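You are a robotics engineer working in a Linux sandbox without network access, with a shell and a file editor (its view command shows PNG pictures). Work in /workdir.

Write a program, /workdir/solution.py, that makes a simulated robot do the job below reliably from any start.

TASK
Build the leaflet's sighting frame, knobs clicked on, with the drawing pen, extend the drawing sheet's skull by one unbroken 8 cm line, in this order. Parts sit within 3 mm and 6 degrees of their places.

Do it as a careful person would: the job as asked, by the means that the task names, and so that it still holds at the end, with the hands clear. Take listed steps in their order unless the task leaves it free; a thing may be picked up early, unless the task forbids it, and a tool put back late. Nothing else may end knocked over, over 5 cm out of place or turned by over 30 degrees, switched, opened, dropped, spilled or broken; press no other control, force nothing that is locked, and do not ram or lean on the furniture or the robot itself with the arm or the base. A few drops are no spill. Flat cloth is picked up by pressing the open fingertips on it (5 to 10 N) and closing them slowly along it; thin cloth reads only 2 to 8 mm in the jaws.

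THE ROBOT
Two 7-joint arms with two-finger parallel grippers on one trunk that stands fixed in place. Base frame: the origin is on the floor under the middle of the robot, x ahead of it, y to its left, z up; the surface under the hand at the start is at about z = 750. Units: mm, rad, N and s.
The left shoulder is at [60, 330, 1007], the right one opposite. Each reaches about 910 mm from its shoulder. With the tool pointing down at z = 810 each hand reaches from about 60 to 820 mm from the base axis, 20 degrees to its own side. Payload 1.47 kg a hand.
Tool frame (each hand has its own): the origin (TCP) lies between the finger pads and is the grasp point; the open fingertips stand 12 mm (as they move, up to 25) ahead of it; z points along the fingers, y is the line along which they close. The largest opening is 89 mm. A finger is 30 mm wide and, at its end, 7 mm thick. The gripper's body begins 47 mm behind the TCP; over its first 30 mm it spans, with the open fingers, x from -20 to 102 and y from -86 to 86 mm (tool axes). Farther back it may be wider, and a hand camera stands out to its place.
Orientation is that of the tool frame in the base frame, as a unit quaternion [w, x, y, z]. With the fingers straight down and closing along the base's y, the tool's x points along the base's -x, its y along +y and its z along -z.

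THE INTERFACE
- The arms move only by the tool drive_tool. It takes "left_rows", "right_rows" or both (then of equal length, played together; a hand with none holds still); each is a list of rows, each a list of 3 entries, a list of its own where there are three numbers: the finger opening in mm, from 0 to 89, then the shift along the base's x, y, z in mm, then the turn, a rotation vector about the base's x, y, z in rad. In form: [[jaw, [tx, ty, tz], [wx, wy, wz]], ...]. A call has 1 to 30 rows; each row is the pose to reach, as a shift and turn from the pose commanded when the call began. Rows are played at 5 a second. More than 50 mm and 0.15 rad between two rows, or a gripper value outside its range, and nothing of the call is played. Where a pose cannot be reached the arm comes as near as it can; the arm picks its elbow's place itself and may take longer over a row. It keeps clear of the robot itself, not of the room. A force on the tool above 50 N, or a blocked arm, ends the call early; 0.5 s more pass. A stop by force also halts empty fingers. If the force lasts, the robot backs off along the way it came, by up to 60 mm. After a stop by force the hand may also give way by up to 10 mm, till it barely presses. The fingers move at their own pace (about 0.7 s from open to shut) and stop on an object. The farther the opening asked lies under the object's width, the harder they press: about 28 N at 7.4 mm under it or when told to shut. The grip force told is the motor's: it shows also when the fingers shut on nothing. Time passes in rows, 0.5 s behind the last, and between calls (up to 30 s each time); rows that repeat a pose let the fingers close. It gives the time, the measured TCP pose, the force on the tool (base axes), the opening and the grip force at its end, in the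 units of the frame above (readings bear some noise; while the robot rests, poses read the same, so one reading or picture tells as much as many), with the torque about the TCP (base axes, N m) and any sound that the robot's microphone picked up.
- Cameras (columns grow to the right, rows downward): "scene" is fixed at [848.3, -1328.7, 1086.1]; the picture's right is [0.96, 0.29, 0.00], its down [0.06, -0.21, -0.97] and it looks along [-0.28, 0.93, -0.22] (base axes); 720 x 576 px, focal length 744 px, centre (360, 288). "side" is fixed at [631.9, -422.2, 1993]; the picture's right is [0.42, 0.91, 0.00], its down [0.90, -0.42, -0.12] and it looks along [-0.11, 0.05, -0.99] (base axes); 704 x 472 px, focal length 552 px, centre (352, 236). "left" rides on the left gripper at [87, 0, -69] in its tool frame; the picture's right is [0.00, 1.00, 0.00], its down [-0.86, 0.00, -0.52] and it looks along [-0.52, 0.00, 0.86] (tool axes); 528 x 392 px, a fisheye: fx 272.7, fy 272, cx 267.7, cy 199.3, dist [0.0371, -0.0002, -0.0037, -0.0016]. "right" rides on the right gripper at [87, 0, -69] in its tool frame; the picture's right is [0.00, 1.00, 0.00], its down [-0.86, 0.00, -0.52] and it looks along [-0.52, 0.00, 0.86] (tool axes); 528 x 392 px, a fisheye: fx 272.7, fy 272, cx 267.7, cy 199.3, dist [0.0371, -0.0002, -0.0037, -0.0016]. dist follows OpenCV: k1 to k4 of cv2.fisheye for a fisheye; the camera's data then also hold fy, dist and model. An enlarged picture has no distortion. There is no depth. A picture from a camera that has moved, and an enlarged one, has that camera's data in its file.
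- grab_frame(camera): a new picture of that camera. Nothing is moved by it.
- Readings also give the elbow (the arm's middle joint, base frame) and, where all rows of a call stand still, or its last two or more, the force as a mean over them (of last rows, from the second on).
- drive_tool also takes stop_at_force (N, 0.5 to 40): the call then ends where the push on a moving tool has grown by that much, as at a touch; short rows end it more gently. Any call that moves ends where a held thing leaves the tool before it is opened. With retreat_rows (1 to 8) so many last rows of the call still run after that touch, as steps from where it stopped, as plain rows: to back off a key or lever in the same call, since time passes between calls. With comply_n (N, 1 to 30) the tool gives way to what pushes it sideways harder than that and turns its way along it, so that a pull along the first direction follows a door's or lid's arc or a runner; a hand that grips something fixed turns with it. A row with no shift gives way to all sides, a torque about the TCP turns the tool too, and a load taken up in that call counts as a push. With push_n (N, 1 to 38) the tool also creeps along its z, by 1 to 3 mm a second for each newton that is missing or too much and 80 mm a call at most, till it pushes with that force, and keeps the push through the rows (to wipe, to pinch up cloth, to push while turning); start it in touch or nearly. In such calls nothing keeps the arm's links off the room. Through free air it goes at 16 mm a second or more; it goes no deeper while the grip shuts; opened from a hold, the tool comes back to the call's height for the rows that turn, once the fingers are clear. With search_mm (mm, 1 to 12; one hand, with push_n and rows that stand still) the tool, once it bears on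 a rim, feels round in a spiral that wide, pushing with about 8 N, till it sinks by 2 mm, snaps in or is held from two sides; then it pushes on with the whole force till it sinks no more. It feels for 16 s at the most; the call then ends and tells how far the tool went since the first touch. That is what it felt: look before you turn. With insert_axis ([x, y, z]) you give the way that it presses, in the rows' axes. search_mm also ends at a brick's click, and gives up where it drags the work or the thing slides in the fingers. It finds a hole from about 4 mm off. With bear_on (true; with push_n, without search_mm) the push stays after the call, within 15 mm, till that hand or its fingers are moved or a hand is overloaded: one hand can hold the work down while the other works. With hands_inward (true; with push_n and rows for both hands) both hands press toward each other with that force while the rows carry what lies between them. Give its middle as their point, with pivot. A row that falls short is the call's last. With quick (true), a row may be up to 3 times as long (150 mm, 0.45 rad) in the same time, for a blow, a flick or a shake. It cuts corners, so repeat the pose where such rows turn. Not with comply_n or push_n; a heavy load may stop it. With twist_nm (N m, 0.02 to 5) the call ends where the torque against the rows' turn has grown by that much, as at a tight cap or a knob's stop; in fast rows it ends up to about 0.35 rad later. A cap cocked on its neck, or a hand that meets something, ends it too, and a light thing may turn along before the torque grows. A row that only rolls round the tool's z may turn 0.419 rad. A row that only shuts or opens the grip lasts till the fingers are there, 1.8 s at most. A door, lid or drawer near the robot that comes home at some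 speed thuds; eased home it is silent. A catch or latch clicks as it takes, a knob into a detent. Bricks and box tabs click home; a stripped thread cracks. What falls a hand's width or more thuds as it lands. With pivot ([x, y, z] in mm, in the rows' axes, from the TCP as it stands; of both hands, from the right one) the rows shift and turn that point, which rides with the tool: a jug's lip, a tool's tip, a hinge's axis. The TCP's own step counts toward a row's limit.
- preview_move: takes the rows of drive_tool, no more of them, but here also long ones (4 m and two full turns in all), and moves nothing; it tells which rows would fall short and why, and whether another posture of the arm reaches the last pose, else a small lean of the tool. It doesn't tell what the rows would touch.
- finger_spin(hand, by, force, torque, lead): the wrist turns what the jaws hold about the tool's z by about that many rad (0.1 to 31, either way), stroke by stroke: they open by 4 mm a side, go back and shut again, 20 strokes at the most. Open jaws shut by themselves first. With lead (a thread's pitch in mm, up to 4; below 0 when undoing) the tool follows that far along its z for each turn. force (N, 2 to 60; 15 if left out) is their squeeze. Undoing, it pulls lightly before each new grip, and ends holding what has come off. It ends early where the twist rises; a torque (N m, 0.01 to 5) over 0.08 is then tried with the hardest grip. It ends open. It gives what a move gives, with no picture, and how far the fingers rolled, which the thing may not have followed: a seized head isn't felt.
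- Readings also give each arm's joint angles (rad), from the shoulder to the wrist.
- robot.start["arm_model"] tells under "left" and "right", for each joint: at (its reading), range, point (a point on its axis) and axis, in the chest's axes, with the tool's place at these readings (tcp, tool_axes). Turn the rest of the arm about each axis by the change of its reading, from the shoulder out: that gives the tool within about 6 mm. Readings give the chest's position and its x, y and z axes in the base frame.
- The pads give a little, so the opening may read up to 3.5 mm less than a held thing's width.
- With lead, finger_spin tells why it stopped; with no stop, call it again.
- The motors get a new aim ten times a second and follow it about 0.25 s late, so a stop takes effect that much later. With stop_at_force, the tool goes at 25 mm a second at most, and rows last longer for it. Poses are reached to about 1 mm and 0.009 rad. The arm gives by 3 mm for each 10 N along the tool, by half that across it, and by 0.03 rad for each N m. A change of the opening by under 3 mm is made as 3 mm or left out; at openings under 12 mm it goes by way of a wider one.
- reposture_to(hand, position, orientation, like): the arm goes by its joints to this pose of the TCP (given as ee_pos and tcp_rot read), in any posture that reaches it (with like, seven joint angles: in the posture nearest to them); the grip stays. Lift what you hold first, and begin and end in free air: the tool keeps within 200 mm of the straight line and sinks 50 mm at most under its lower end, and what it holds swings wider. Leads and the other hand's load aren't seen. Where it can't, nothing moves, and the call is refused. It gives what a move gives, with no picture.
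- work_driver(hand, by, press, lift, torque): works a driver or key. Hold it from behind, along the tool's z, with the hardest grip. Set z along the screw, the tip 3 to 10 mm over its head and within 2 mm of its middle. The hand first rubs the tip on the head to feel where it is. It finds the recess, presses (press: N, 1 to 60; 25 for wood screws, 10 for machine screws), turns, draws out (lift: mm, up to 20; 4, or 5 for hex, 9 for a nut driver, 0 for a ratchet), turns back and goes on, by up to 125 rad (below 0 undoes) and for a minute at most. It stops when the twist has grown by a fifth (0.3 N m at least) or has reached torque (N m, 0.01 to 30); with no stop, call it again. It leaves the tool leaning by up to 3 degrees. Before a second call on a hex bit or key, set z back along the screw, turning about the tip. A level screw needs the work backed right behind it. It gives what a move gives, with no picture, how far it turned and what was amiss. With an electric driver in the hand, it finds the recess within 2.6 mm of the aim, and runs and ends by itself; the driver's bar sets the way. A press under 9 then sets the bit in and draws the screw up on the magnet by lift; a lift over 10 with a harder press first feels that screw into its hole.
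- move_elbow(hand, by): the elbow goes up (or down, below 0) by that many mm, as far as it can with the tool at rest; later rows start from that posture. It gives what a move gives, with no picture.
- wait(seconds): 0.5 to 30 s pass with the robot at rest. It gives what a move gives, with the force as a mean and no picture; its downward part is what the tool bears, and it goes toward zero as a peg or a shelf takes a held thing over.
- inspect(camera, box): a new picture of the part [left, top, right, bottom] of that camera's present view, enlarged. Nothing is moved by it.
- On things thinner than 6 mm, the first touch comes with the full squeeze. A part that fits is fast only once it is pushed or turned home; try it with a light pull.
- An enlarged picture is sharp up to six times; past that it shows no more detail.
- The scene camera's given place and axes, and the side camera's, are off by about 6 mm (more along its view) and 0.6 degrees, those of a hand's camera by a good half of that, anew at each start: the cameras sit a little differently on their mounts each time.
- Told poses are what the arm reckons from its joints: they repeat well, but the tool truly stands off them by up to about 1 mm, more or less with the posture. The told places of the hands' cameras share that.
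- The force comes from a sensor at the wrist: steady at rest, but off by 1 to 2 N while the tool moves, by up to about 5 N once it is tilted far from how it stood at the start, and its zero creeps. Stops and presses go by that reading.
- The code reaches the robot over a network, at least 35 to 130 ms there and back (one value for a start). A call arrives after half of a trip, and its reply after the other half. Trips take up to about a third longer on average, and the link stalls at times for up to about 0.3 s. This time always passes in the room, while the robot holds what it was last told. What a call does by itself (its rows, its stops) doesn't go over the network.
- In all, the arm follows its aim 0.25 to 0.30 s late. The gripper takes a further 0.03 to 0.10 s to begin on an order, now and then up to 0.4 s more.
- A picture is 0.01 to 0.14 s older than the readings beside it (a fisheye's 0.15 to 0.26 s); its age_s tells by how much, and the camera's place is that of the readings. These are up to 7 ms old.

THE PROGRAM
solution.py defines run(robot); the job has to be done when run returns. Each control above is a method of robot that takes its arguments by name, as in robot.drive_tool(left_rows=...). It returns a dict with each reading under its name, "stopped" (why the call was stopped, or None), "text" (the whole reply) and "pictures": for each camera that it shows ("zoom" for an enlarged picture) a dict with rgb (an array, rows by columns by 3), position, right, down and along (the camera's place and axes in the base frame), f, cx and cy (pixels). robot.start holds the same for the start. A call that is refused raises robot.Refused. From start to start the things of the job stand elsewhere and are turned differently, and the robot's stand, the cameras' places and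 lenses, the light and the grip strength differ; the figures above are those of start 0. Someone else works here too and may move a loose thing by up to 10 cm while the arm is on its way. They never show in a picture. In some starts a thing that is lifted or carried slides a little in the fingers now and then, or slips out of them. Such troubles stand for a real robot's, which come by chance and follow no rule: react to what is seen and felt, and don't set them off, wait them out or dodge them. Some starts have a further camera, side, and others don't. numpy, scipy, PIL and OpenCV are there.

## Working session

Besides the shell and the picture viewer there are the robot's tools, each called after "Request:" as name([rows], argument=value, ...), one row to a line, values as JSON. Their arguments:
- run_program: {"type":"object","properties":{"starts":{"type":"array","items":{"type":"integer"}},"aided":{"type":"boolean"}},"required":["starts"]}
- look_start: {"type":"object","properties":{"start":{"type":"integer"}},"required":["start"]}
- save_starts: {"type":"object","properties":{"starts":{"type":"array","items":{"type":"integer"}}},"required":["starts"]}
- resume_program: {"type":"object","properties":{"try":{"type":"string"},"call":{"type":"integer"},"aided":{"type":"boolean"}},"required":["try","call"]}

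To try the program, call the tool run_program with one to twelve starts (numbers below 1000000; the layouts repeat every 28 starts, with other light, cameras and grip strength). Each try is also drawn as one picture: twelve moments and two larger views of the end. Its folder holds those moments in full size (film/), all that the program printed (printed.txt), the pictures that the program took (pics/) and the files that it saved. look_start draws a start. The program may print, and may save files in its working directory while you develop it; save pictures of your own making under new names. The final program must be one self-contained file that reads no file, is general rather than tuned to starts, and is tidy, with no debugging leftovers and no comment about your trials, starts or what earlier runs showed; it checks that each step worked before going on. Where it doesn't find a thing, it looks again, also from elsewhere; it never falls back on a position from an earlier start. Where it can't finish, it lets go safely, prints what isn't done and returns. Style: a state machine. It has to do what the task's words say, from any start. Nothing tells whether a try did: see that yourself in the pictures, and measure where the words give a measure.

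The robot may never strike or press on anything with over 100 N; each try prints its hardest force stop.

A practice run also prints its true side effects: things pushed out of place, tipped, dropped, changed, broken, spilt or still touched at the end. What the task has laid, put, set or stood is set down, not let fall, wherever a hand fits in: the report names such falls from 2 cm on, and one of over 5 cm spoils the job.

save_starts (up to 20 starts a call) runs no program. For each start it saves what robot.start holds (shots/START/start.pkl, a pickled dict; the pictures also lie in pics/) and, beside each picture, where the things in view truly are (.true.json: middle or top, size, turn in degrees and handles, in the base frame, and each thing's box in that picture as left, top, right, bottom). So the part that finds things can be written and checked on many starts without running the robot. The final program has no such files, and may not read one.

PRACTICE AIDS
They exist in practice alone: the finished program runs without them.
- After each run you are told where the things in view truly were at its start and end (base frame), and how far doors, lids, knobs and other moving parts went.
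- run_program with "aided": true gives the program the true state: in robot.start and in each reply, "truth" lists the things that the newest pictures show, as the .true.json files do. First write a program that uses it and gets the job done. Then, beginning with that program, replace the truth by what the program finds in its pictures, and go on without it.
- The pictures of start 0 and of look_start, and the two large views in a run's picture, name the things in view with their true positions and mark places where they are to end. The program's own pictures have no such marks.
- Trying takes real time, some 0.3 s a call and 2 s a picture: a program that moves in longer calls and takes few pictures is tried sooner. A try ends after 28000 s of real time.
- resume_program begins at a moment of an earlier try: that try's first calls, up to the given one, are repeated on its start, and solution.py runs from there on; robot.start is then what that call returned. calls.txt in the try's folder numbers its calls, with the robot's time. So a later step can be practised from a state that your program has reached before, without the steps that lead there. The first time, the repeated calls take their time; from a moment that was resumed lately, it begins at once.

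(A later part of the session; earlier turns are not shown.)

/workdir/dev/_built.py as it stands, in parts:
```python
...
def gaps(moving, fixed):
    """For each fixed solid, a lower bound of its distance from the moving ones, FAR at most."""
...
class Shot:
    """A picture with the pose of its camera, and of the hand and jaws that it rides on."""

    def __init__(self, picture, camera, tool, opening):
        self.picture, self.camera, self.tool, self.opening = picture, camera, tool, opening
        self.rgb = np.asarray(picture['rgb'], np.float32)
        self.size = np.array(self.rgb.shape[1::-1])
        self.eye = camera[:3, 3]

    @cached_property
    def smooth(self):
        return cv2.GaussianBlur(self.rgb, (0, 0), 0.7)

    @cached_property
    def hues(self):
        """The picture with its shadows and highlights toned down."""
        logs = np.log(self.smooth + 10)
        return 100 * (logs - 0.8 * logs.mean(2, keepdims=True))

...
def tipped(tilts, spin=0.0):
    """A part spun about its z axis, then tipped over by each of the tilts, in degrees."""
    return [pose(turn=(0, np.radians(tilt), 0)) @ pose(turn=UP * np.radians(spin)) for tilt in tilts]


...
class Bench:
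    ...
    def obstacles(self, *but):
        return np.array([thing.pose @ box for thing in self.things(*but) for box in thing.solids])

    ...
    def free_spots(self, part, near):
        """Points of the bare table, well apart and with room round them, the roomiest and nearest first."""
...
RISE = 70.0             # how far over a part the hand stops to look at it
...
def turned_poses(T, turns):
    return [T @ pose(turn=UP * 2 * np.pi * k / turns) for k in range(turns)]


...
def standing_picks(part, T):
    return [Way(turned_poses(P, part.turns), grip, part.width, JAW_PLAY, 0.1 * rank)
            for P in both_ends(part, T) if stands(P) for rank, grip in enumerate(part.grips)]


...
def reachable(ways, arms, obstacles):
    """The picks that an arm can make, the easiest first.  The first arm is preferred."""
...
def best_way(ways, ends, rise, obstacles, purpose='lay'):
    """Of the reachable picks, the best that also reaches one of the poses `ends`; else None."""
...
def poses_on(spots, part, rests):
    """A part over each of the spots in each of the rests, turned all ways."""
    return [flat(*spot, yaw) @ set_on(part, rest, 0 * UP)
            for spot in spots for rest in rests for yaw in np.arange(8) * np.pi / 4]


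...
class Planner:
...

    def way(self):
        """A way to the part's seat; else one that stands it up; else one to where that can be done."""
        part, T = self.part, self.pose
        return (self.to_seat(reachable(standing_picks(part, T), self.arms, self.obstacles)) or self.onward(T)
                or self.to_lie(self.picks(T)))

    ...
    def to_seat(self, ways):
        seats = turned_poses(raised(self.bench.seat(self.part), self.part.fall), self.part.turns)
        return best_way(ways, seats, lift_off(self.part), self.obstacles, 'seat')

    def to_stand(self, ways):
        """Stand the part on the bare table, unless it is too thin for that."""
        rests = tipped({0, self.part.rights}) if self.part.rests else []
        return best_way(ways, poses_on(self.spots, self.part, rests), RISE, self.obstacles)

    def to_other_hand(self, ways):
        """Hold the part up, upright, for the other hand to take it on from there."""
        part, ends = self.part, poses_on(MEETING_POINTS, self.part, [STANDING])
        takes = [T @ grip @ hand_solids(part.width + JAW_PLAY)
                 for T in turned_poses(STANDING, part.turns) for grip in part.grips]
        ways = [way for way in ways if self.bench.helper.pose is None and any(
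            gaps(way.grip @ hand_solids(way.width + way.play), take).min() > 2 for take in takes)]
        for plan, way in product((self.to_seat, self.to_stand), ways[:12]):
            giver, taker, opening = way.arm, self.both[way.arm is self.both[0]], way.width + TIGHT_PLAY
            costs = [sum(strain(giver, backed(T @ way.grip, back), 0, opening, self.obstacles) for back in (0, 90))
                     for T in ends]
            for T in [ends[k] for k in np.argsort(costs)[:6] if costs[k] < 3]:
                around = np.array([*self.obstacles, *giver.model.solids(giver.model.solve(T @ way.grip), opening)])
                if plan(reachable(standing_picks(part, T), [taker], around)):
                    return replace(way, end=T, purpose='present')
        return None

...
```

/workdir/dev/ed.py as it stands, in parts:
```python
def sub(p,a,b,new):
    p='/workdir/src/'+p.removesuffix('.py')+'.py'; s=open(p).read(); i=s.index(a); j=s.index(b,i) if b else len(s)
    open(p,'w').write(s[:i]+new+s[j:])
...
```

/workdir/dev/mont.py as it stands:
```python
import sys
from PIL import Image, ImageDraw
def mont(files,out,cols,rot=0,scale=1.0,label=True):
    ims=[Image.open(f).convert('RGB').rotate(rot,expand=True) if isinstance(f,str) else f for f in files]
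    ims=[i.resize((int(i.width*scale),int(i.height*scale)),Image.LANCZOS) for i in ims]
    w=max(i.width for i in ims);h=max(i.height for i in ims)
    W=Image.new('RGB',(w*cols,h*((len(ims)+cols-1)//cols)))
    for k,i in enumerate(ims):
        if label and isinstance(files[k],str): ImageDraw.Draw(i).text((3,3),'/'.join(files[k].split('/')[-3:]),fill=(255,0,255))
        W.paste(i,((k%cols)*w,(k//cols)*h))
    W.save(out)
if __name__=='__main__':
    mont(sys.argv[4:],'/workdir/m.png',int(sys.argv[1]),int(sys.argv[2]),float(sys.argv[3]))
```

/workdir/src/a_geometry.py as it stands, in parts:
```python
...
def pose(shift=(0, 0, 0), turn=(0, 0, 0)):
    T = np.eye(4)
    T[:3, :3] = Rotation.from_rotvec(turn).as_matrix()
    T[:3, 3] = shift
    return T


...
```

```bash
cd /workdir && cat dev/evh.py dev/lays.py dev/m_debug.py dev/h_hold.py dev/h_drop.py dev/h_try.py dev/build.py dev/ed.py
```

```text
# evh.py layouts parts : what go_on finds for swung holds
exec(open('/workdir/dev/lays.py').read())
for s in eval(sys.argv[1]):
    row=[]
    for i in eval(sys.argv[2]):
        b,arms=layout(s,i); p=b.parts[i]; w=plan_way(b,p,arms)
        if not w: row.append('none'); continue
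        arm=w.arm; out=''; p.pose=None; arm.part=p; arm.aim=hand_down((400,0.2*arm.shoulder[1],1120))
        for sw,keep in((0.35,1),(-0.35,1),(0.8,1),(-0.8,1),(1.3,1),(-1.3,1),(0.1,0)):
            g=w.grip@pose((0,0,15))@pose(turn=(0,sw,0))@pose((0,0,-15)); arm.held=inverse(g)
            if gaps(g@hand_solids(w.width+2),p.solids).min()<-1: out+='.'; continue
            T=min(both_ends(p,arm.aim@arm.held),key=lean_of); arm.held=inverse(arm.aim)@T
            r=Planner(b,p,T,arms).way_from(Way([T],inverse(arm.held),w.width,8,0,arm),keep)
            out+=({'seat':'S','lay':'L','present':'H'}[r.purpose] if r else 'd' if p.rests and over_bare_table(arm,b) is not None else 'X')
        row.append(f'{i}{arm.side[0]}:{out}')
    print(s,*row,flush=True)
exec(open('/workdir/dev/core.py').read())
import tab, time as _t
def layout(s,built=0):
    T=list(tab.things(s).values()); g=lambda n:[t for t in T if t['name']==n]
    b=Bench(); P=lambda t,z:flat(*t['centre'][:2],z,np.radians(t['yaw'] or 0))
    b.board.pose=P(g('frame board')[0],750); b.base.pose=P(g('frame base')[0],750)
    b.leaflet.pose=flat(365,min(-590,b.base.pose[1,3]-335),750,np.radians(-84))
    for i,p in enumerate(b.parts[:10]):
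        p.pose=b.board.pose@pose(p.slot)
        if p.tint and i!=5:
            for t in g('post knob' if p.name=='knob' else p.name):
                if not b.covers(b.board,np.array(t['centre'])): p.pose=P(t,750)
        if i<built: p.pose=b.seat(p)
    class R: start=pickle.load(open(f'/workdir/shots/{s}/start.pkl','rb')); Refused=KeyError
    return b,[Arm(R,'right'),Arm(R,'left')]
def say(w): return w and f"{w.purpose}/{w.arm.side[0]}/{lean_of(w.starts[0]@w.grip@pose(turn=(np.pi,0,0))):.1f}"


# ======== dev only: tracing
import pickle as _pk, traceback as _tb
import builtins as _b
_print=_b.print; _TR=open('trace.txt','w') if __name__!='solution' else None
def print(*a,**k): _print(*a,**k,file=_TR,flush=True)
_FITS=[]; _N=[0]; _JOB=[None]; _TRUTH={}
_fit0=fit_shape
def _r(v,n=1): return '['+' '.join(f'{x:.{n}f}' for x in np.ravel(v))+']'
def _name(shape):
    j=_JOB[0]
    for t in (j.bench.board,j.bench.base,j.bench.leaflet,*j.bench.parts,*[v for v in vars(j.bench).values() if isinstance(v,Thing)]):
        if t.shape is shape: return t.name
    return 'hand' if shape.on_hand else '?'
def fit_shape(views,guess,prior,frame=None,others=()):
    f=_fit0(views,guess,prior,frame,others)
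    F=guess if frame is None else frame
    d=inverse(F)@f.pose@inverse(guess)@F
    nm=_name(views[0][1])
    callers=[__import__('sys')._getframe(k).f_code.co_name for k in (1,2)]
    if 'fit_loose' in callers or 'fit_held' in callers: return f
    quiet='best_fit' in callers
    if not quiet: print(f'      fit#{len(_FITS)} {nm} s={f.support:.2f}/{f.in_view:.1f} d={_r(d[:3,3])} r={_r(1000*turn_between(np.eye(4),d),0)} at={_r(f.pose[:3,3])}')
    _FITS.append(dict(name=nm,state=getattr(_JOB[0],'_st',''),guess=guess,prior=prior,frame=frame,pose=f.pose,support=f.support,
        others=[(T,_name(s)) for T,s in others],shots=[getattr(s,'_id',None) for s,_ in views]))
    return f
_SHOTS=[]; _Q=[{}]
_shot0=Arm._shot
def _shot(self,picture):
    s=_shot0(self,picture); s._id=len(_SHOTS)
    _SHOTS.append(({**picture,'rgb':cv2.imencode('.png',np.asarray(picture['rgb'],np.uint8))[1]},s.camera,s.tool,s.opening,_N[0],getattr(_JOB[0],'_st','')))
    return s
Arm._shot=_shot
class _Spy:
    def __init__(s,r): s._r=r; s.start=r.start; s.Refused=r.Refused
    def __getattr__(s,name):
        fn=getattr(s._r,name)
        def call(**k):
            try: out=fn(**k)
            except Exception as e:
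                print('    REFUSED',name,str(e)[:300]); raise
            _N[0]+=1
            for t in out.get('truth',[]) or []: _TRUTH[(t['name'],tuple(t['centre']))]=(_N[0],t)
            if name not in('inspect','grab_frame'):
                sw=__import__('sys')._getframe(3).f_code.co_name in('swing','go','set_jaw') or __import__('sys')._getframe(4).f_code.co_name=='go'; sw=sw and not out['stopped'] and not out.get('heard')
                side=k.get('hand') or ('left' if 'left_rows' in k else 'right' if 'right_rows' in k else _JOB[0].arm.side)
                opt={a:b for a,b in k.items() if a not in('left_rows','right_rows','hand','position','orientation','like')}
                extra={a:b for a,b in out.items() if not a.startswith(('left','right','chest','stopped')) and a not in('text','pictures','stopped','time_s','truth')}
                rows=k.get(side+'_rows')
                what=f'{name[:5]} {side[0]}'+(f' n{len(rows)} j{rows[-1][0]:.0f} {_r(rows[-1][1])}' if rows else '')
                if not sw: print(f'    {_N[0]} t{out["time_s"]:.0f} {what} {opt or ""} -> {_r(out[side+"_ee_pos"])} F{_r(out[side+"_contact_force"])} w{out[side+"_gripper_width"]} g{out[side+"_gripper_force"]:.0f} {(out["stopped"] or "")[:110].replace('the force on the tool changed by as much as was asked','FORCE').split('; the comm')[0]} {extra or ""}')
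                if name=='reposture_to' and np.abs(_Q[0].get(side,0)-np.array(k['like'])).max()>0.7: print('      drift was',_r(_Q[0].get(side,0)-np.array(k['like']),2))
                _Q[0][side]=np.array(out[side+'_joint angles'])
                if name=='reposture_to' and np.abs(np.array(out[side+'_joint angles'])-k['like']).max()>0.25: print('      posture differs',_r(out[side+'_joint angles'],2),_r(k['like'],2))
            return out
        return call
def _true(name,c):
    nm={'post':'grooved post','knob':'post knob'}.get(name,name)
    ts=[t for n,t in _TRUTH.values() if t['name']==nm and n>_N[0]-8]
    t=min(ts,key=lambda t:norm(t['centre']-c),default=None)
    return f"true {t['centre']} tilt {t.get('tilt')}" if t else ''
_gp0=guess_poses
def guess_poses(shots,part,spot,reach,bench,hints):
    fits=_gp0(shots,part,spot,reach,bench,hints)
    for f in [f for k,f in enumerate(fits[:1 if reach<50 else 3]) if f.evidence>0.33 or reach<50]:
        c=apply(f.pose,part.middle)
        _FITS.append(dict(name=part.name,state='search',guess=f.pose,prior=ANYHOW,frame=None,pose=f.pose,support=f.support,others=[],shots=[s._id for s in shots]))
        print(f'      guess#{len(_FITS)-1} r{reach:.0f} ev={f.evidence:.2f} s={f.support:.2f} v={f.in_view:.1f} tone={f.tone:.2f} at={_r(c)} tilt={np.degrees(lean_of(f.pose)):.0f}',_true(part.name,c))
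    return fits
_fh0=fit_held
def fit_held(side,own,part,T):
    t0=time.process_time(); f=_fh0(side,own,part,T); c=apply(f.pose,part.middle)
    _FITS.append(dict(name=part.name,state='examine',guess=T,prior=SWUNG,frame=own.tool,pose=f.pose,support=f.support,others=[],shots=[side._id,own._id]))
    print(f'      examined#{len(_FITS)-1} s={f.support:.2f} v={f.in_view:.1f} tone={f.tone:.2f} moved={_r(c-apply(T,part.middle))} swing={np.degrees(turn_between(T,f.pose)@own.tool[:3,1]):.1f} at={_r(c)} tilt={np.degrees(lean_of(f.pose)):.1f} {time.process_time()-t0:.0f}s',_true(part.name,c))
    return f
_go0=Job.go_on
def _go(self):
    t0=time.process_time(); out=_go0(self); w=self.way
    print(f'      way on {out.__name__} {w.purpose} {w.arm.side} cost {w.cost:.1f} lean {lean_of(w.end@w.grip@pose(turn=(np.pi,0,0))):.2f} to {_r(w.end[:3,3],0)} {time.process_time()-t0:.0f}s'); return out
Job.go_on=_go
_plan0=Job.plan
def _plan(self):
    t0=time.process_time(); w=_plan0(self)
    if w: print(f'      way {w.purpose} {w.arm.side} cost {w.cost:.1f} lean {lean_of(w.starts[0]@w.grip@pose(turn=(np.pi,0,0))):.2f} from {_r(w.starts[0][:3,3],0)} tilt {np.degrees(lean_of(w.starts[0])):.0f} to {_r(w.end[:3,3],0)} {time.process_time()-t0:.0f}s')
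    return w
Job.plan=_plan
def _wrap(name):
    fn=getattr(Job,name)
    def w(self,*a,**k):
        self._st=name+' '+(self.part.name if self.part else '')
        print('  ==',self._st,'@%d'%_N[0]); _SNAPS.setdefault(_N[0],[]).append(_snap(self,name))
        try: return fn(self,*a,**k)
        except Trouble as e:
            print('  !! TROUBLE',e); _EV.append(f'{_N[0]}:{e}'); raise
    w.__name__=name
    setattr(Job,name,w)
_EV=[]; _SNAPS={}; _START=[None]
def _things(job): b=job.bench; return [b.board,b.base,b.leaflet,*b.parts,b.helper]
def _strip(r): return {k:({c:{a:b for a,b in p.items() if a!='rgb'} for c,p in v.items()} if k=='pictures' else v) for k,v in r.items() if k not in('text','truth')}
def _blank(start):
    for c in('left','right'): start['pictures'][c]['rgb']=np.zeros((392,528,3),np.uint8)
    return start
def _plain(job,v):
    if isinstance(v,Thing): return ('@thing',_things(job).index(v))
    if isinstance(v,Arm): return ('@arm',v.side)
    if isinstance(v,Way): return ('@way',{k:_plain(job,x) for k,x in vars(v).items()})
    if isinstance(v,list): return [_plain(job,x) for x in v]
    return v
def _rich(job,v):
    if isinstance(v,tuple) and v and isinstance(v[0],str) and v[0].startswith('@'):
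        if v[0]=='@thing': return _things(job)[v[1]]
        if v[0]=='@arm': return job._arms[v[1]]
        return Way(**{k:_rich(job,x) for k,x in v[1].items()})
    if isinstance(v,list): return [_rich(job,x) for x in v]
    return v
def _snap(job,state):
    return _pk.dumps(dict(state=state,job={k:_plain(job,v) for k,v in vars(job).items() if k not in('robot','bench','_arms') and not isinstance(v,TopView)},
        things=[{k:v for k,v in vars(t).items() if k in('pose','done','last_seen') or k=='solids' and t is job.bench.helper} for t in _things(job)],
        arms={a.side:{k:(_strip(v) if k=='reply' else _plain(job,v)) for k,v in vars(a).items() if k not in('robot','model','lens')} for a in job.arms}))
def _restore(job,d):
    job._arms={a.side:a for a in job.arms}
    for t,v in zip(_things(job),d['things']): vars(t).update(v)
    for side,v in d['arms'].items(): vars(job._arms[side]).update({k:_rich(job,x) for k,x in v.items()})
    vars(job).update({k:_rich(job,v) for k,v in d['job'].items()})
    first=Job.calibrate
    def once(self):
        Job.calibrate=first; return getattr(self,globals().get('_GOTO') or d['state'])
    Job.calibrate=once
import re as _re, inspect as _in
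for _n,_f in list(vars(Job).items()):
    if callable(_f) and _n in _STATES.split(): _wrap(_n)
def run(robot):
    spy=_Spy(robot)
    if '_RESUMES' in globals():
        import base64
        def off(r):
            arms=_pk.loads(_pk.loads(base64.b64decode(r[0]))[1])['arms']
            return sum(norm(np.subtract(a['reply'][s+'_ee_pos'],robot.start[s+'_ee_pos'])) for s,a in arms.items())
        r=min(_RESUMES,key=off)
        if off(r)<3 and robot.start['time_s']>0:
            globals().update(_RESUME=r[0],_GOTO=r[1]); spy.start,d,_N[0]=_pk.loads(base64.b64decode(_RESUME)); _blank(spy.start)
    _START[0]=_strip(spy.start); job=Job(spy); _JOB[0]=job
    if '_RESUME' in globals(): _restore(job,_pk.loads(d))
    if '_hook' in globals(): _hook(job)
    if '_UPTO' in globals():
        choose0=Job.choose; n0=sum(p.done for p in job.bench.parts)
        Job.choose=lambda self: None if sum(p.done for p in self.bench.parts)>=n0+_UPTO else choose0(self)
    try: job.run()
    except Trouble: pass
    except Exception: print(_tb.format_exc()[-900:]); _EV.append('CRASH '+_tb.format_exc()[-300:])
    finally:
        _pk.dump(dict(fits=_FITS,shots=_SHOTS,truth=_TRUTH,snaps=_SNAPS,start=_START[0]),open('log.pkl','wb'))
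        _TR.close(); _print('SUMMARY seated',sum(p.done for p in job.bench.parts),'calls',_N[0],'events',_EV)

# ======== dev only: holds that are not as believed, to exercise examine and go_on
def _hook(job):
    rng=np.random.default_rng(int(abs(sum(job.robot.start['pictures']['left']['position'])+sum(job.robot.start['right_ee_pos']))*100)+globals().get('_SALT',0))
    todo={i for i in range(11) if rng.uniform()<_PHOLD.get(i,_PHOLD['*'])}; grasp0=Job.grasp; true=[None]
    def grasp(self):
        i=self.bench.parts.index(self.part); way=self.way; nominal=way.grip
        if i not in todo: return grasp0(self)
        todo.discard(i); big=self.part.size>40; top={'knob':0,'grid pane':.25}.get(self.part.name,.7)
        for _ in range(30):
            sw,sl=rng.uniform(-top,top),rng.uniform(0,8 if i in(3,4,2) else 25 if i<2 else 2 if i in(5,6,10) else 10)
            g=nominal@pose((0,0,15))@pose(turn=(0,sw,0))@pose((0,0,-15)); g=inverse(self.part.pose)@raised(self.part.pose@g,sl*(i!=10))
            if i<2 and (g[2,3]-25)>136: continue
            if strain(self.arm,self.part.pose@g,RISE,way.width+way.play,self.bench.obstacles(self.part))<5 and gaps(g@hand_solids(way.width+way.play),self.part.solids).min()>.5: way.grip=g; break
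        else: sw=sl=0
        out=grasp0(self); true[0]=self.arm.held; self.arm.held=self.arm.held@inverse(inverse(way.grip))@inverse(nominal) if False else inverse(nominal); way.grip=nominal
        extra=rng.uniform()<.25; self.misses+=2*extra
        print(f'  ** HOLD swung {np.degrees(sw):.0f} slid {sl:.0f} extra {extra}'); _EV.append(f'hold{i}'); self._force=rng.uniform()<.5 or i in(5,6)
        return out
    grasp.__name__='grasp'; Job.grasp=grasp
    use0=Job.use
    def use(self):
        if getattr(self,'_force',False):
            self._force=False; raise Trouble('made up')
        return use0(self)
    use.__name__='use'; Job.use=use
    def tell(name):
        f0=getattr(Job,name)
        def f(self,*a):
            out=f0(self,*a)
            if true[0] is not None and self.arm.part:
                h,t,p=self.arm.held,true[0],self.arm.part; h=min(both_ends(p,h)+[h],key=lambda h:norm(h[:3,3]-t[:3,3]))
                print(f'  ** ERR {name} foot {_r((h-t)[:3,3])} mid {_r(apply(h,p.middle)-apply(t,p.middle))} axis {np.degrees(norm(np.cross(h[:3,2],t[:3,2]))):.1f}')
            return out
        f.__name__=name; setattr(Job,name,f)
    tell('examine'); tell('check_hold'); lg0=Job.let_go
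    def lg(self,rise): true[0]=None; return lg0(self,rise)
    Job.let_go=lg; pr0=Job.present
    def pr(self): out=pr0(self); true[0]=None; return out
    pr.__name__='present'; Job.present=pr

# ======== dev only: drops put in by hand, to exercise the recovery
_DROP=[None]; _RNG=[None]; _WANT=[lambda job: False]
_follow0=Arm.follow
def _follow(self,poses,**options):
    if _DROP[0] is None or not self.part or options: return _follow0(self,poses,**options)
    if _DROP[0]>=len(poses):
        _DROP[0]-=len(poses); return _follow0(self,poses,**options)
    k,_DROP[0]=_DROP[0],None
    rows=[[0.0 if i<k else float(max(12.5,self.opening+5)),(T[:3,3]-self.aim[:3,3]).tolist(),turn_between(self.aim,T).tolist()] for i,T in enumerate(poses[:k+3])]
    self.reply=self.robot.drive_tool(**{self.side+'_rows':rows}); self.aim=self.tool
    self.reply=self.robot.drive_tool(**{self.side+'_rows':[[rows[-1][0],[0,0,0],[0,0,0]]]*3})
    print('  ** DROPPED',self.part.name,_r(self.tool[:3,3])); _EV.append('drop')
    return _follow0(self,[self.aim]*2)
Arm.follow=_follow
_travel0=Job.travel
def _travel(self,arm,goal):
    if arm.part and _WANT[0](self):
        _DROP[0]=int(_RNG[0].uniform(0,1)*(norm((goal-arm.aim)[:3,3])/36+1))
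    return _travel0(self,arm,goal)
Job.travel=_travel
def _seed(job):
    _RNG[0]=np.random.default_rng(int(abs(sum(job.robot.start['pictures']['left']['position'])+sum(job.robot.start['right_ee_pos']))*100)+globals().get('_SALT',0))

def _hook(job):
    _seed(job); todo={i for i in range(11) if _RNG[0].uniform()<_PDROP.get(i,_PDROP['*'])}; print('will drop',todo)
    def want(job):
        i=job.bench.parts.index(job.part)
        if i in todo and job._st.startswith(('carry','read_sk')):
            todo.discard(i); return True
    _WANT[0]=want
    align0=Job.align
    def align(self):
        _DROP[0]=None
        return align0(self)
    align.__name__='align'; Job.align=align
import glob,sys,re
src=''.join(open(f).read() for f in sorted(glob.glob('/workdir/src/*.py')))
if sys.argv[1:]:
    job=src[src.index("class Job"):]; states=sorted(set(re.findall(r"self\.(\w+)(?=[\s,)\]}]|$)",job,re.M))&set(re.findall(r"\n    def (\w+)\(self\):",job))-{"arm","way","seat","goal","plan","report","place_to_put"})
    src+='\n_STATES=%r\n'%' '.join(states)
for f in sys.argv[1:]:
    if f[0]=='@':
        import pickle,base64,os
        run,call,*goto=f[1:].split(':'); dd=f'/workdir/runs/{run}'; dd=dd if os.path.isdir(dd) else sorted(glob.glob(dd+'*'))[0]
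        d=pickle.load(open(dd+'/log.pkl','rb')); snap=d['snaps'][int(call)][0]
        src+='\n_RESUMES=globals().get("_RESUMES",[])+[(%r,%r)]\n'%(base64.b64encode(pickle.dumps((d['start'],snap,int(call)))),goto and goto[0]); print('resume',os.path.basename(dd),call,pickle.loads(snap)['state'])
    elif '=' in f: src+='\n'+f+'\n'
    else: src+='\n'+open(f).read()
open('/workdir/solution.py','w').write(src.rstrip()+'\n')
compile(src,'solution.py','exec')
def sub(p,a,b,new):
    p='/workdir/src/'+p.removesuffix('.py')+'.py'; s=open(p).read(); i=s.index(a); j=s.index(b,i) if b else len(s)
    open(p,'w').write(s[:i]+new+s[j:])
def rep(p,a,b):
    p='/workdir/src/'+p.removesuffix('.py')+'.py'; s=open(p).read(); assert s.count(a)==1,(s.count(a),a)
    open(p,'w').write(s.replace(a,b))
```

```bash
cd /workdir && cat dev/core.py dev/pq dev/pb dev/pl dev/evl.py; ls runs | tail -20
```

```text
import glob
_src=''.join(open(f).read() for f in sorted(glob.glob('/workdir/src/*.py')))
open('/workdir/dev/_built.py','w').write(_src)
exec(compile(_src,'/workdir/dev/_built.py','exec'))
np.set_printoptions(precision=3,suppress=True,linewidth=170)
from PIL import Image
def overlay(shot,items,gamma=0.7,scale=1,others=()):
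    im=(255*(shot.rgb/255)**gamma).astype(np.uint8)
    im=cv2.resize(im,None,fx=scale,fy=scale,interpolation=cv2.INTER_CUBIC)
    for T,shape,col in items:
        P,_,_=shape.edges(apply(inverse(T),shot.eye)); P=apply(T,P)
        if not shape.on_hand: P=P[shot.sees(P,others)]
        for u,v in (shot.project(P)+.5)*scale-.5:
            if abs(u)<5000 and abs(v)<5000: cv2.circle(im,(int(u*16),int(v*16)),16,col,-1,cv2.LINE_AA,4)
    return Image.fromarray(im)
import pickle,sys,os,json
sys.path.insert(0,'/workdir/dev'); sys.path.insert(0,'/workdir')
from mont import mont
def load(s,run='012'):
    log,T=pickle.load(open(f'/workdir/runs/{run}_start{s}/log.pkl','rb'))
    return [(tag,Shot(p,c,t,o)) for tag,p,c,t,o in log],T
def tp(T,n): return [flat(*t['centre'],np.radians(t['yaw'] or 0)) for k,t in sorted(T.items()) if t['name']==n]
H={'grooved post':82,'bottom rail':10,'top rail':5,'grid pane':52,'peep sight':24,'post knob':10,'sight rod':36.5,'sight sleeve':20,'frame base':11,'frame board':14}
def rundir(r):
    return sorted(glob.glob(f'/workdir/runs/{r}*'))[0] if not os.path.isdir(f'/workdir/runs/{r}') else f'/workdir/runs/{r}'
class Log:
    def __init__(s,r):
        d=pickle.load(open(rundir(r)+'/log.pkl','rb')); s.fits=d['fits']; s.raw=d['shots']; s.truth=d['truth']; s.d=d
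        b=Bench(); s.shape={t.name:t.shape for t in (*[v for v in vars(b).values() if isinstance(v,Thing)],*b.parts)}; s.shape['?']=pane_top_shape()
    def shot(s,i):
        p,c,t,o=s.raw[i][:4]; return Shot({**p,'rgb':cv2.imdecode(p['rgb'],1)},c,t,o)
    def refit(s,i,shape=None,prior=None):
        f=s.fits[i]
        return fit_shape([(s.shot(k),shape or s.shape[f['name']]) for k in f['shots']],f['guess'],f['prior'] if prior is None else prior,f['frame'],[(T,s.shape[n]) for T,n in f['others'] if n in s.shape])
    def view(s,i,scale=1.2,gamma=.7):
        f=s.fits[i]; out=[]
        for k in f['shots']:
            im=overlay(s.shot(k),[(f['pose'],s.shape[f['name']],(0,255,0))],gamma,scale,[(T,s.shape[n]) for T,n in f['others'] if n in s.shape])
            ImageDraw.Draw(im).text((3,3),f"{i} {f['name']} {f['support']:.2f} {f['state']}",fill=(255,0,255)); out.append(im)
        return out
from PIL import ImageDraw
def job_at(run,call):
    """offline Job restored from a snapshot"""
    L=Log(run); g=globals()
    txt=open('/workdir/dev/m_debug.py').read()
    exec(txt[txt.index('def _things(job)'):txt.index('import re as _re')],g)
    class R: start=_blank(L.d['start']); Refused=KeyError
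    job=Job(R); keep=Job.calibrate; _restore(job,pickle.loads(L.d['snaps'][call][0])); Job.calibrate=keep
    return job,L
def why(arm,T,opening,bench,*but):
    q=arm.model.solve(T); out=['posture',None if q is None else q.round(2)]
    sol=list(T@hand_solids(opening)) if q is None else arm.model.solids(q,opening)
    for t in bench.things(*but):
        g=[gaps(b,[t.pose@x for x in t.solids]).min() for b in sol]
        if min(g)<15: out.append((t.name,int(np.argmin(g)),round(min(g),1)))
    return out
def plan_way(b,p,arms): return Planner(b,p,p.pose,arms).way()
def halved(s,k=2):
    p=dict(s.picture); p['rgb']=cv2.resize(np.asarray(p['rgb']),None,fx=1/k,fy=1/k,interpolation=cv2.INTER_AREA)
    for a in('f','cx','cy','fy'):
        if a in p: p[a]=p[a]/k
    return Shot(p,s.camera,s.tool,s.opening)
#!/bin/bash
# pq run from to [width]: everything between two calls, less the multi-start fits and plain travel
/workdir/dev/pb $1 $2 $3 '.' ${4:-160} | awk '/fit#/{ n=$2 $3; c++; last=$0; if (n==p) {next} p=n; print; next } {p=""; print}' | grep -v 'guess#.*r150 ev=0.[0-2]' | grep -vE 'drive . n[0-9]+ j[0-9]+ \[[^]]*\] +-> .* g[0-9]+ *$'
#!/bin/bash
# pb run from to : brief log between two call numbers (states, guesses, ways, troubles, stops)
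/workdir/dev/pl $1 | awk -v a=$2 -v b=$3 '{ if (match($0,/@[0-9]+$/)) n=substr($0,RSTART+1)+0; if (n>=a && n<=b) print }' | grep -E "${4:-guess#|way |!!|\*\*|held moved|Setback|cannot|== (search|drag|present|take_over|lay|press|give_up)}" | grep -v Setback | cut -c1-${5:-150}
#!/bin/bash
# pl run [from-regex]  : printed log without blank lines
f=$(ls -d /workdir/runs/$1* | head -1); [ -d /workdir/runs/$1 ] && f=/workdir/runs/$1
if [ -n "$2" ]; then sed -n "/$2/,\$p" $f/trace.txt; else cat $f/trace.txt; fi | grep -v '^\s*$' | sed -e "s/'stop_at_force'/sf/; s/ hand): /) /; s/stopped in row/STOP/; s/  */ /g" | cut -c1-${3:-190}
# regression of the survey on logged runs
exec(open('/workdir/dev/core.py').read())
import time as _t
for d in sorted(x for r in sys.argv[1:] for x in glob.glob(f'/workdir/runs/{r}*')):
    run=os.path.basename(d); L=Log(run); k=sorted(L.d['snaps'])
    ref,_=job_at(run,k[2]); job,_=job_at(run,k[1]); ids=[i for i,r in enumerate(L.raw) if r[5].startswith('survey')][:2]
    right,left=map(L.shot,ids); b=job.bench; t0=_t.time(); out=[]; sup=[]
    bf0=best_fit
    def best_fit(*a,**k):
        f=bf0(*a,**k); sup.append(round(f.support,2)); return f
    try:
        job.find_large(b.board,left,100,300,range(-180,0,2)); job.find_large(b.base,right,-150,330,range(0,360,3)); job.find_large(b.leaflet,right,-600,220,range(-110,-70,2)); job.find_parts(left,right)
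    except Trouble as e: out.append(str(e))
    best_fit=bf0
    for t,u in zip([b.board,b.base,b.leaflet,*b.parts[:10]],[ref.bench.board,ref.bench.base,ref.bench.leaflet,*ref.bench.parts]):
        if t.pose is None or u.pose is None: out.append(t.name+' None'); continue
        e=norm((t.pose-u.pose)[:3,3]); a=abs(wrap(yaw_of(t.pose)-yaw_of(u.pose)))
        if e>2.5 or a>.02 and t in(b.board,b.base,b.leaflet): out.append(f'{t.name} {e:.0f} {a:.2f}')
    print(run[4:],*sup[:3],*out,'%.0fs'%(_t.time()-t0),flush=True)
028_start17
028_start3
028_start4
029_start30
029_start31
029_start32
029_start33
029_start34
029_start35
029_start36
029_start37
029_start38
029_start39
030_start35
031_start34
032_start39
033_start40
033_start41
033_start42
033_start43
```

```bash
cd /workdir && export OMP_NUM_THREADS=1 OPENBLAS_NUM_THREADS=1 && cat > /tmp/e5.py <<'EOF'
exec(open('/workdir/dev/ed.py').read())
sub('h_plan','''    @cached_property
    def spots(self):''','''    def way(self):''','''    def seats_from(self, T):
        return self.to_seat(reachable(standing_picks(self.part, T), self.both, self.obstacles))

    @cached_property
    def spots(self):
        """Free spots of the table from which the part, once it stands there, can be seated."""
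        return [spot for spot in self.bench.free_spots(self.part, self.pose)[:7] if self.seats_from(pose(spot))][:4]

    @cached_property
    def on_base(self):
        """The poses in which it can stand on the base, before the frame, and be seated from there."""
        bench, part = self.bench, self.part
        T = bench.base.pose @ pose((0, -30, 22))
        is_free = gaps(T @ np.array(part.solids), bench.obstacles(part, bench.base)).min() > 15
        return turned_poses(T, part.turns) if is_free and self.seats_from(T) else []

''')
sub('h_plan','''    def to_stand(self, ways):''','''    def to_other_hand(self''','''    def to_stand(self, ways):
        """Stand the part on the bare table, or else on the base, unless it is too thin for that."""
        if not self.part.rests:
            return None
        on_table = poses_on(self.spots, self.part, tipped({0, self.part.rights}))
        return best_way(ways, on_table, RISE, self.obstacles) or best_way(ways, self.on_base, RISE, self.obstacles)

''')
EOF
python /tmp/e5.py && (timeout 550 python dev/evh.py "[4,10,18,26]" "[0,1,2,4]" & timeout 550 python dev/evh.py "[0,3,7,16]" "[0,1,2,4]"; wait)
```

```text
0 0r:SSSSSSL 1r:SSSSLLL 2l:LLLLdHL 4r:SSSSddd
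4 0r:SSSSXXL 1r:SSSLLLL 2r:LLXLXHL 4r:SSSSXXX
3 0r:SSSSLSL 1r:SSLSLLL 2r:LLLLdLd 4r:SSSSddd
10 0r:SSSSLLL 1r:SSSLLLL 2r:LLXLXHL 4r:SSSSXXX
7 0r:SSSSSLL 1r:SSSLLLL 2r:LLdLdHL 4r:SSSSddd
18 0r:SSLSLLL 1r:LSLLLLL 2r:LLLLXLL 4r:SSXSXXX
26 0r:SSSSLLL 1r:SSSSLLL 2r:LLXLXHL 4r:SSSSXXX
16 0r:SSLSLSL 1r:SSLSLLL 2r:dLdLdLd 4r:SSdSddd
```

```bash
cd /workdir && python dev/build.py dev/m_debug.py dev/h_hold.py "_PHOLD={'*':0.6}" && echo built
```

```text
built
```

Request:
run_program(starts=[40,41,42,43], aided=true)

```text
start 40: the program ran to its end; ended at 8107 s after 3076 calls; force stops 0; side effects: none; picture: runs/034_start40/film.png
truly, at the start (base frame, mm): frame base middle [441.0, -235.0, 761.0], turned -11.0 degrees; grooved post middle [500.0, 86.0, 836.0], turned -84.0 degrees; grooved post middle [508.0, 12.0, 836.0], turned -84.0 degrees; bottom rail middle [350.0, 216.0, 778.0], turned -84.0 degrees; grid pane middle [483.0, 225.0, 806.0], turned -84.0 degrees; top rail middle [416.0, 213.0, 780.0], turned -84.0 degrees; sight rod middle [437.0, 64.0, 790.0], turned -84.0 degrees; sight sleeve middle [444.0, 0.0, 788.0], turned -84.0 degrees; peep sight middle [342.0, 104.0, 792.0], turned -84.0 degrees; post knob middle [364.0, 46.0, 778.0], turned -84.0 degrees; post knob middle [370.0, -13.0, 778.0], turned -84.0 degrees; drawing pen middle [747.0, -25.0, 756.0], turned -173.0 degrees; drawing sheet middle [750.0, -154.0, 750.0], its own corners [[602.0, 51.0, 750.0], [600.0, -360.0, 758.0], [898.0, -360.0, 754.0], [898.0, 60.0, 754.0]], 100% lying open; frame board middle [415.0, 132.0, 764.0], turned -84.0 degrees; graphite pencil middle [716.0, -423.0, 754.0], turned -2.0 degrees; dip pen middle [715.0, -477.0, 754.0],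 turned 95.0 degrees
truly, at the end (base frame, mm): frame base middle [441.0, -235.0, 761.0], turned -11.0 degrees; grooved post middle [529.0, -203.0, 836.0], turned -10.0 degrees; grooved post middle [372.0, -173.0, 836.0], turned -11.0 degrees; bottom rail middle [451.0, -188.0, 782.0], turned 169.0 degrees; grid pane middle [451.0, -189.0, 844.0], turned 169.0 degrees; top rail middle [546.0, 674.0, 755.0], turned 138.0 degrees; sight rod middle [437.0, 64.0, 790.0], turned -84.0 degrees; sight sleeve middle [444.0, 0.0, 788.0], turned -84.0 degrees; peep sight middle [342.0, 104.0, 792.0], turned -84.0 degrees; post knob middle [364.0, 46.0, 778.0], turned -84.0 degrees; post knob middle [370.0, -13.0, 778.0], turned -84.0 degrees; drawing pen middle [747.0, -25.0, 756.0], turned -173.0 degrees; drawing sheet middle [750.0, -154.0, 750.0], its own corners [[602.0, 51.0, 750.0], [600.0, -360.0, 758.0], [898.0, -360.0, 754.0], [898.0, 60.0, 754.0]], 100% lying open; frame leaflet middle [407.0, -606.0, 883.0], turned -87.0 degrees
SUMMARY seated 4 calls 3076 events ['hold0', 'hold1', 'hold4', '535:the top rail is not where it was', '801:the fingers missed the top rail', '1024:the fingers missed the top rail', '1246:there is no way to take the top rail', '1474:the top rail is not where it was', '1754:the fingers missed the top rail', '2082:the fingers missed the top rail', '2317:the fingers missed the top rail', '2571:the top rail is not where it was', '2808:the top rail is not where it was', '3067:the fingers missed the top rail']

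start 41: the program ran to its end; ended at 416 s after 219 calls; force stops 0; side effects: sf sill is still touched; picture: runs/034_start41/film.png
truly, at the start (base frame, mm): frame base middle [421.0, -176.0, 761.0], turned -91.0 degrees; grooved post middle [456.0, 126.0, 836.0], turned -90.0 degrees; grooved post middle [456.0, 51.0, 836.0], turned -90.0 degrees; bottom rail middle [322.0, 271.0, 778.0], turned -90.0 degrees; grid pane middle [455.0, 266.0, 806.0], turned -90.0 degrees; top rail middle [387.0, 261.0, 780.0], turned -90.0 degrees; sight rod middle [391.0, 111.0, 790.0], turned -90.0 degrees; sight sleeve middle [391.0, 46.0, 788.0], turned -90.0 degrees; peep sight middle [301.0, 161.0, 792.0], turned -90.0 degrees; post knob middle [316.0, 101.0, 778.0], turned -90.0 degrees; post knob middle [316.0, 41.0, 778.0], turned -90.0 degrees; drawing pen middle [690.0, 51.0, 756.0], turned -180.0 degrees; drawing sheet middle [700.0, -104.0, 750.0], its own corners [[552.0, 101.0, 750.0], [550.0, -310.0, 758.0], [848.0, -310.0, 754.0], [848.0, 110.0, 754.0]], 100% lying open; frame board middle [376.0, 181.0, 764.0], turned -90.0 degrees; pen cap middle [690.0, 110.0, 758.0], turned -180.0 degrees; brown wrapping paper middle [674.0, 353.0, 752.0], its own corners [[553.0, 465.0, 750.0], [608.0, 241.0, 752.0], [800.0, 229.0, 753.0], [740.0, 534.0, 756.0]], 100% lying open
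truly, at the end (base frame, mm): frame base middle [421.0, -176.0, 761.0], turned -91.0 degrees; grooved post middle [468.0, -257.0, 836.0], turned -91.0 degrees; grooved post middle [471.0, -97.0, 836.0], turned -91.0 degrees; bottom rail middle [380.0, -110.0, 999.0], turned -135.0 degrees; grid pane middle [455.0, 266.0, 806.0], turned -90.0 degrees; top rail middle [387.0, 261.0, 780.0], turned -90.0 degrees; sight rod middle [391.0, 111.0, 790.0], turned -90.0 degrees; sight sleeve middle [362.0, 44.0, 777.0], turned -84.0 degrees; peep sight middle [301.0, 161.0, 792.0], turned -90.0 degrees; post knob middle [316.0, 101.0, 778.0], turned -90.0 degrees; post knob middle [316.0, 41.0, 778.0], turned -90.0 degrees; drawing pen middle [690.0, 51.0, 756.0], turned -180.0 degrees; drawing sheet middle [700.0, -104.0, 750.0], its own corners [[552.0, 101.0, 750.0], [550.0, -310.0, 758.0], [848.0, -310.0, 754.0], [848.0, 110.0, 754.0]], 100% lying open; frame board middle [376.0, 181.0, 764.0], turned -90.0 degrees; pen cap middle [690.0, 110.0, 758.0], turned -180.0 degrees

start 42: the program ran to its end; ended at 2434 s after 1367 calls; force stops 0; side effects: none; picture: runs/034_start42/film.png
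truly, at the start (base frame, mm): frame base middle [442.0, -142.0, 761.0], turned -23.0 degrees; grooved post middle [481.0, 177.0, 836.0], turned -97.0 degrees; grooved post middle [471.0, 102.0, 836.0], turned -97.0 degrees; bottom rail middle [364.0, 337.0, 778.0], turned -97.0 degrees; grid pane middle [496.0, 316.0, 806.0], turned -97.0 degrees; top rail middle [428.0, 319.0, 780.0], turned -97.0 degrees; sight rod middle [414.0, 170.0, 790.0], turned -97.0 degrees; sight sleeve middle [406.0, 105.0, 788.0], turned -97.0 degrees; peep sight middle [331.0, 230.0, 792.0], turned -97.0 degrees; post knob middle [339.0, 169.0, 778.0], turned -97.0 degrees; post knob middle [331.0, 110.0, 778.0], turned -97.0 degrees; drawing pen middle [747.0, 75.0, 756.0], turned -173.0 degrees; drawing sheet middle [750.0, -54.0, 750.0], its own corners [[602.0, 151.0, 750.0], [600.0, -260.0, 758.0], [898.0, -260.0, 754.0], [898.0, 160.0, 754.0]], 100% lying open; frame board middle [408.0, 241.0, 764.0], turned -97.0 degrees; pen cap middle [740.0, 134.0, 758.0], turned -173.0 degrees; graphite pencil middle [716.0, -323.0, 754.0], turned -2.0 degrees
truly, at the end (base frame, mm): frame base middle [439.0, -143.0, 761.0], turned -25.0 degrees; grooved post middle [532.0, -133.0, 836.0], turned -25.0 degrees; grooved post middle [386.0, -66.0, 836.0], turned -25.0 degrees; bottom rail middle [459.0, -100.0, 782.0], turned 155.0 degrees; grid pane middle [459.0, -99.0, 844.0], turned -25.0 degrees; top rail middle [459.0, -99.0, 902.0], turned -25.0 degrees; sight rod middle [417.0, -191.0, 790.0], turned 157.0 degrees; sight sleeve middle [379.0, -294.0, 762.0], turned 13.0 degrees; peep sight middle [331.0, 230.0, 792.0], turned -97.0 degrees; post knob middle [390.0, -262.0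, 759.0], turned 158.0 degrees; post knob middle [534.0, -133.0, 921.0], turned -116.0 degrees; drawing pen middle [747.0, 75.0, 756.0], turned -173.0 degrees; drawing sheet middle [750.0, -54.0, 750.0], its own corners [[602.0, 151.0, 750.0], [600.0, -260.0, 758.0], [898.0, -260.0, 754.0], [898.0, 160.0, 754.0]], 100% lying open
SUMMARY seated 8 calls 1367 events ['hold0', '36:the post has slid in the jaws', 'hold1', 'hold2', '161:the bottom rail has slid in the jaws', '208:the bottom rail has slid in the jaws', 'hold5', 'hold6', 'hold7', 'hold8', '554:the sight sleeve has slid in the jaws', '593:the right arm was stopped on its way', '633:the right arm was stopped on its way', '841:the right arm was stopped on its way', '876:the right arm was stopped on its way', '914:the base is not where it was', '1130:there is no way to take the sight sleeve']

start 43: the program ran to its end; ended at 1316 s after 721 calls; force stops 0; side effects: none; picture: runs/034_start43/film.png
truly, at the start (base frame, mm): frame base middle [449.0, -226.0, 761.0], turned -80.0 degrees; grooved post middle [500.0, 38.0, 836.0], turned -88.0 degrees; grooved post middle [503.0, -37.0, 836.0], turned -88.0 degrees; bottom rail middle [361.0, 178.0, 778.0], turned -88.0 degrees; grid pane middle [494.0, 177.0, 806.0], turned -88.0 degrees; top rail middle [426.0, 170.0, 780.0], turned -88.0 degrees; sight rod middle [436.0, 21.0, 790.0], turned -88.0 degrees; sight sleeve middle [438.0, -44.0, 788.0], turned -88.0 degrees; peep sight middle [344.0, 68.0, 792.0], turned -88.0 degrees; post knob middle [361.0, 8.0, 778.0], turned -88.0 degrees; post knob middle [363.0, -52.0, 778.0], turned -88.0 degrees; drawing pen middle [747.0, -24.0, 756.0], turned -173.0 degrees; drawing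 sheet middle [750.0, -154.0, 750.0], its own corners [[602.0, 51.0, 750.0], [600.0, -359.0, 758.0], [898.0, -360.0, 754.0], [898.0, 60.0, 754.0]], 100% lying open; frame board middle [419.0, 90.0, 764.0], turned -88.0 degrees; graphite pencil middle [716.0, -423.0, 754.0], turned -2.0 degrees; frame leaflet middle [423.0, -586.0, 883.0], turned -95.0 degrees
truly, at the end (base frame, mm): frame base middle [449.0, -226.0, 761.0], turned -80.0 degrees; grooved post middle [511.0, -296.0, 836.0], turned -80.0 degrees; grooved post middle [483.0, -139.0, 836.0], turned -80.0 degrees; bottom rail middle [496.0, -217.0, 782.0], turned -80.0 degrees; grid pane middle [497.0, -218.0, 844.0], turned -80.0 degrees; top rail middle [497.0, -217.0, 902.0], turned -80.0 degrees; sight rod middle [398.0, -235.0, 790.0], turned -29.0 degrees; sight sleeve middle [399.0, -236.0, 792.0], turned 42.0 degrees; peep sight middle [399.0, -235.0, 836.0], turned -80.0 degrees; post knob middle [483.0, -139.0, 917.0], turned -81.0 degrees; post knob middle [511.0, -296.0, 917.0], turned -155.0 degrees; drawing pen middle [746.0, -26.0, 756.0], turned -174.0 degrees; drawing sheet middle [749.0, -154.0, 750.0], its own corners [[608.0, 55.0, 750.0], [593.0, -355.0, 758.0], [891.0, -366.0, 754.0], [904.0, 54.0, 754.0]], 100% lying open; frame leaflet middle [423.0, -586.0, 883.0], turned -95.0 degrees
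SUMMARY seated 11 calls 721 events ['hold0', '35:the post slipped out of the fingers', '114:the post has slid in the jaws', 'hold3', 'hold7', '427:the sight sleeve is not where it was', '572:the line has a gap', '586:the drawing pen slipped out of the fingers']
```

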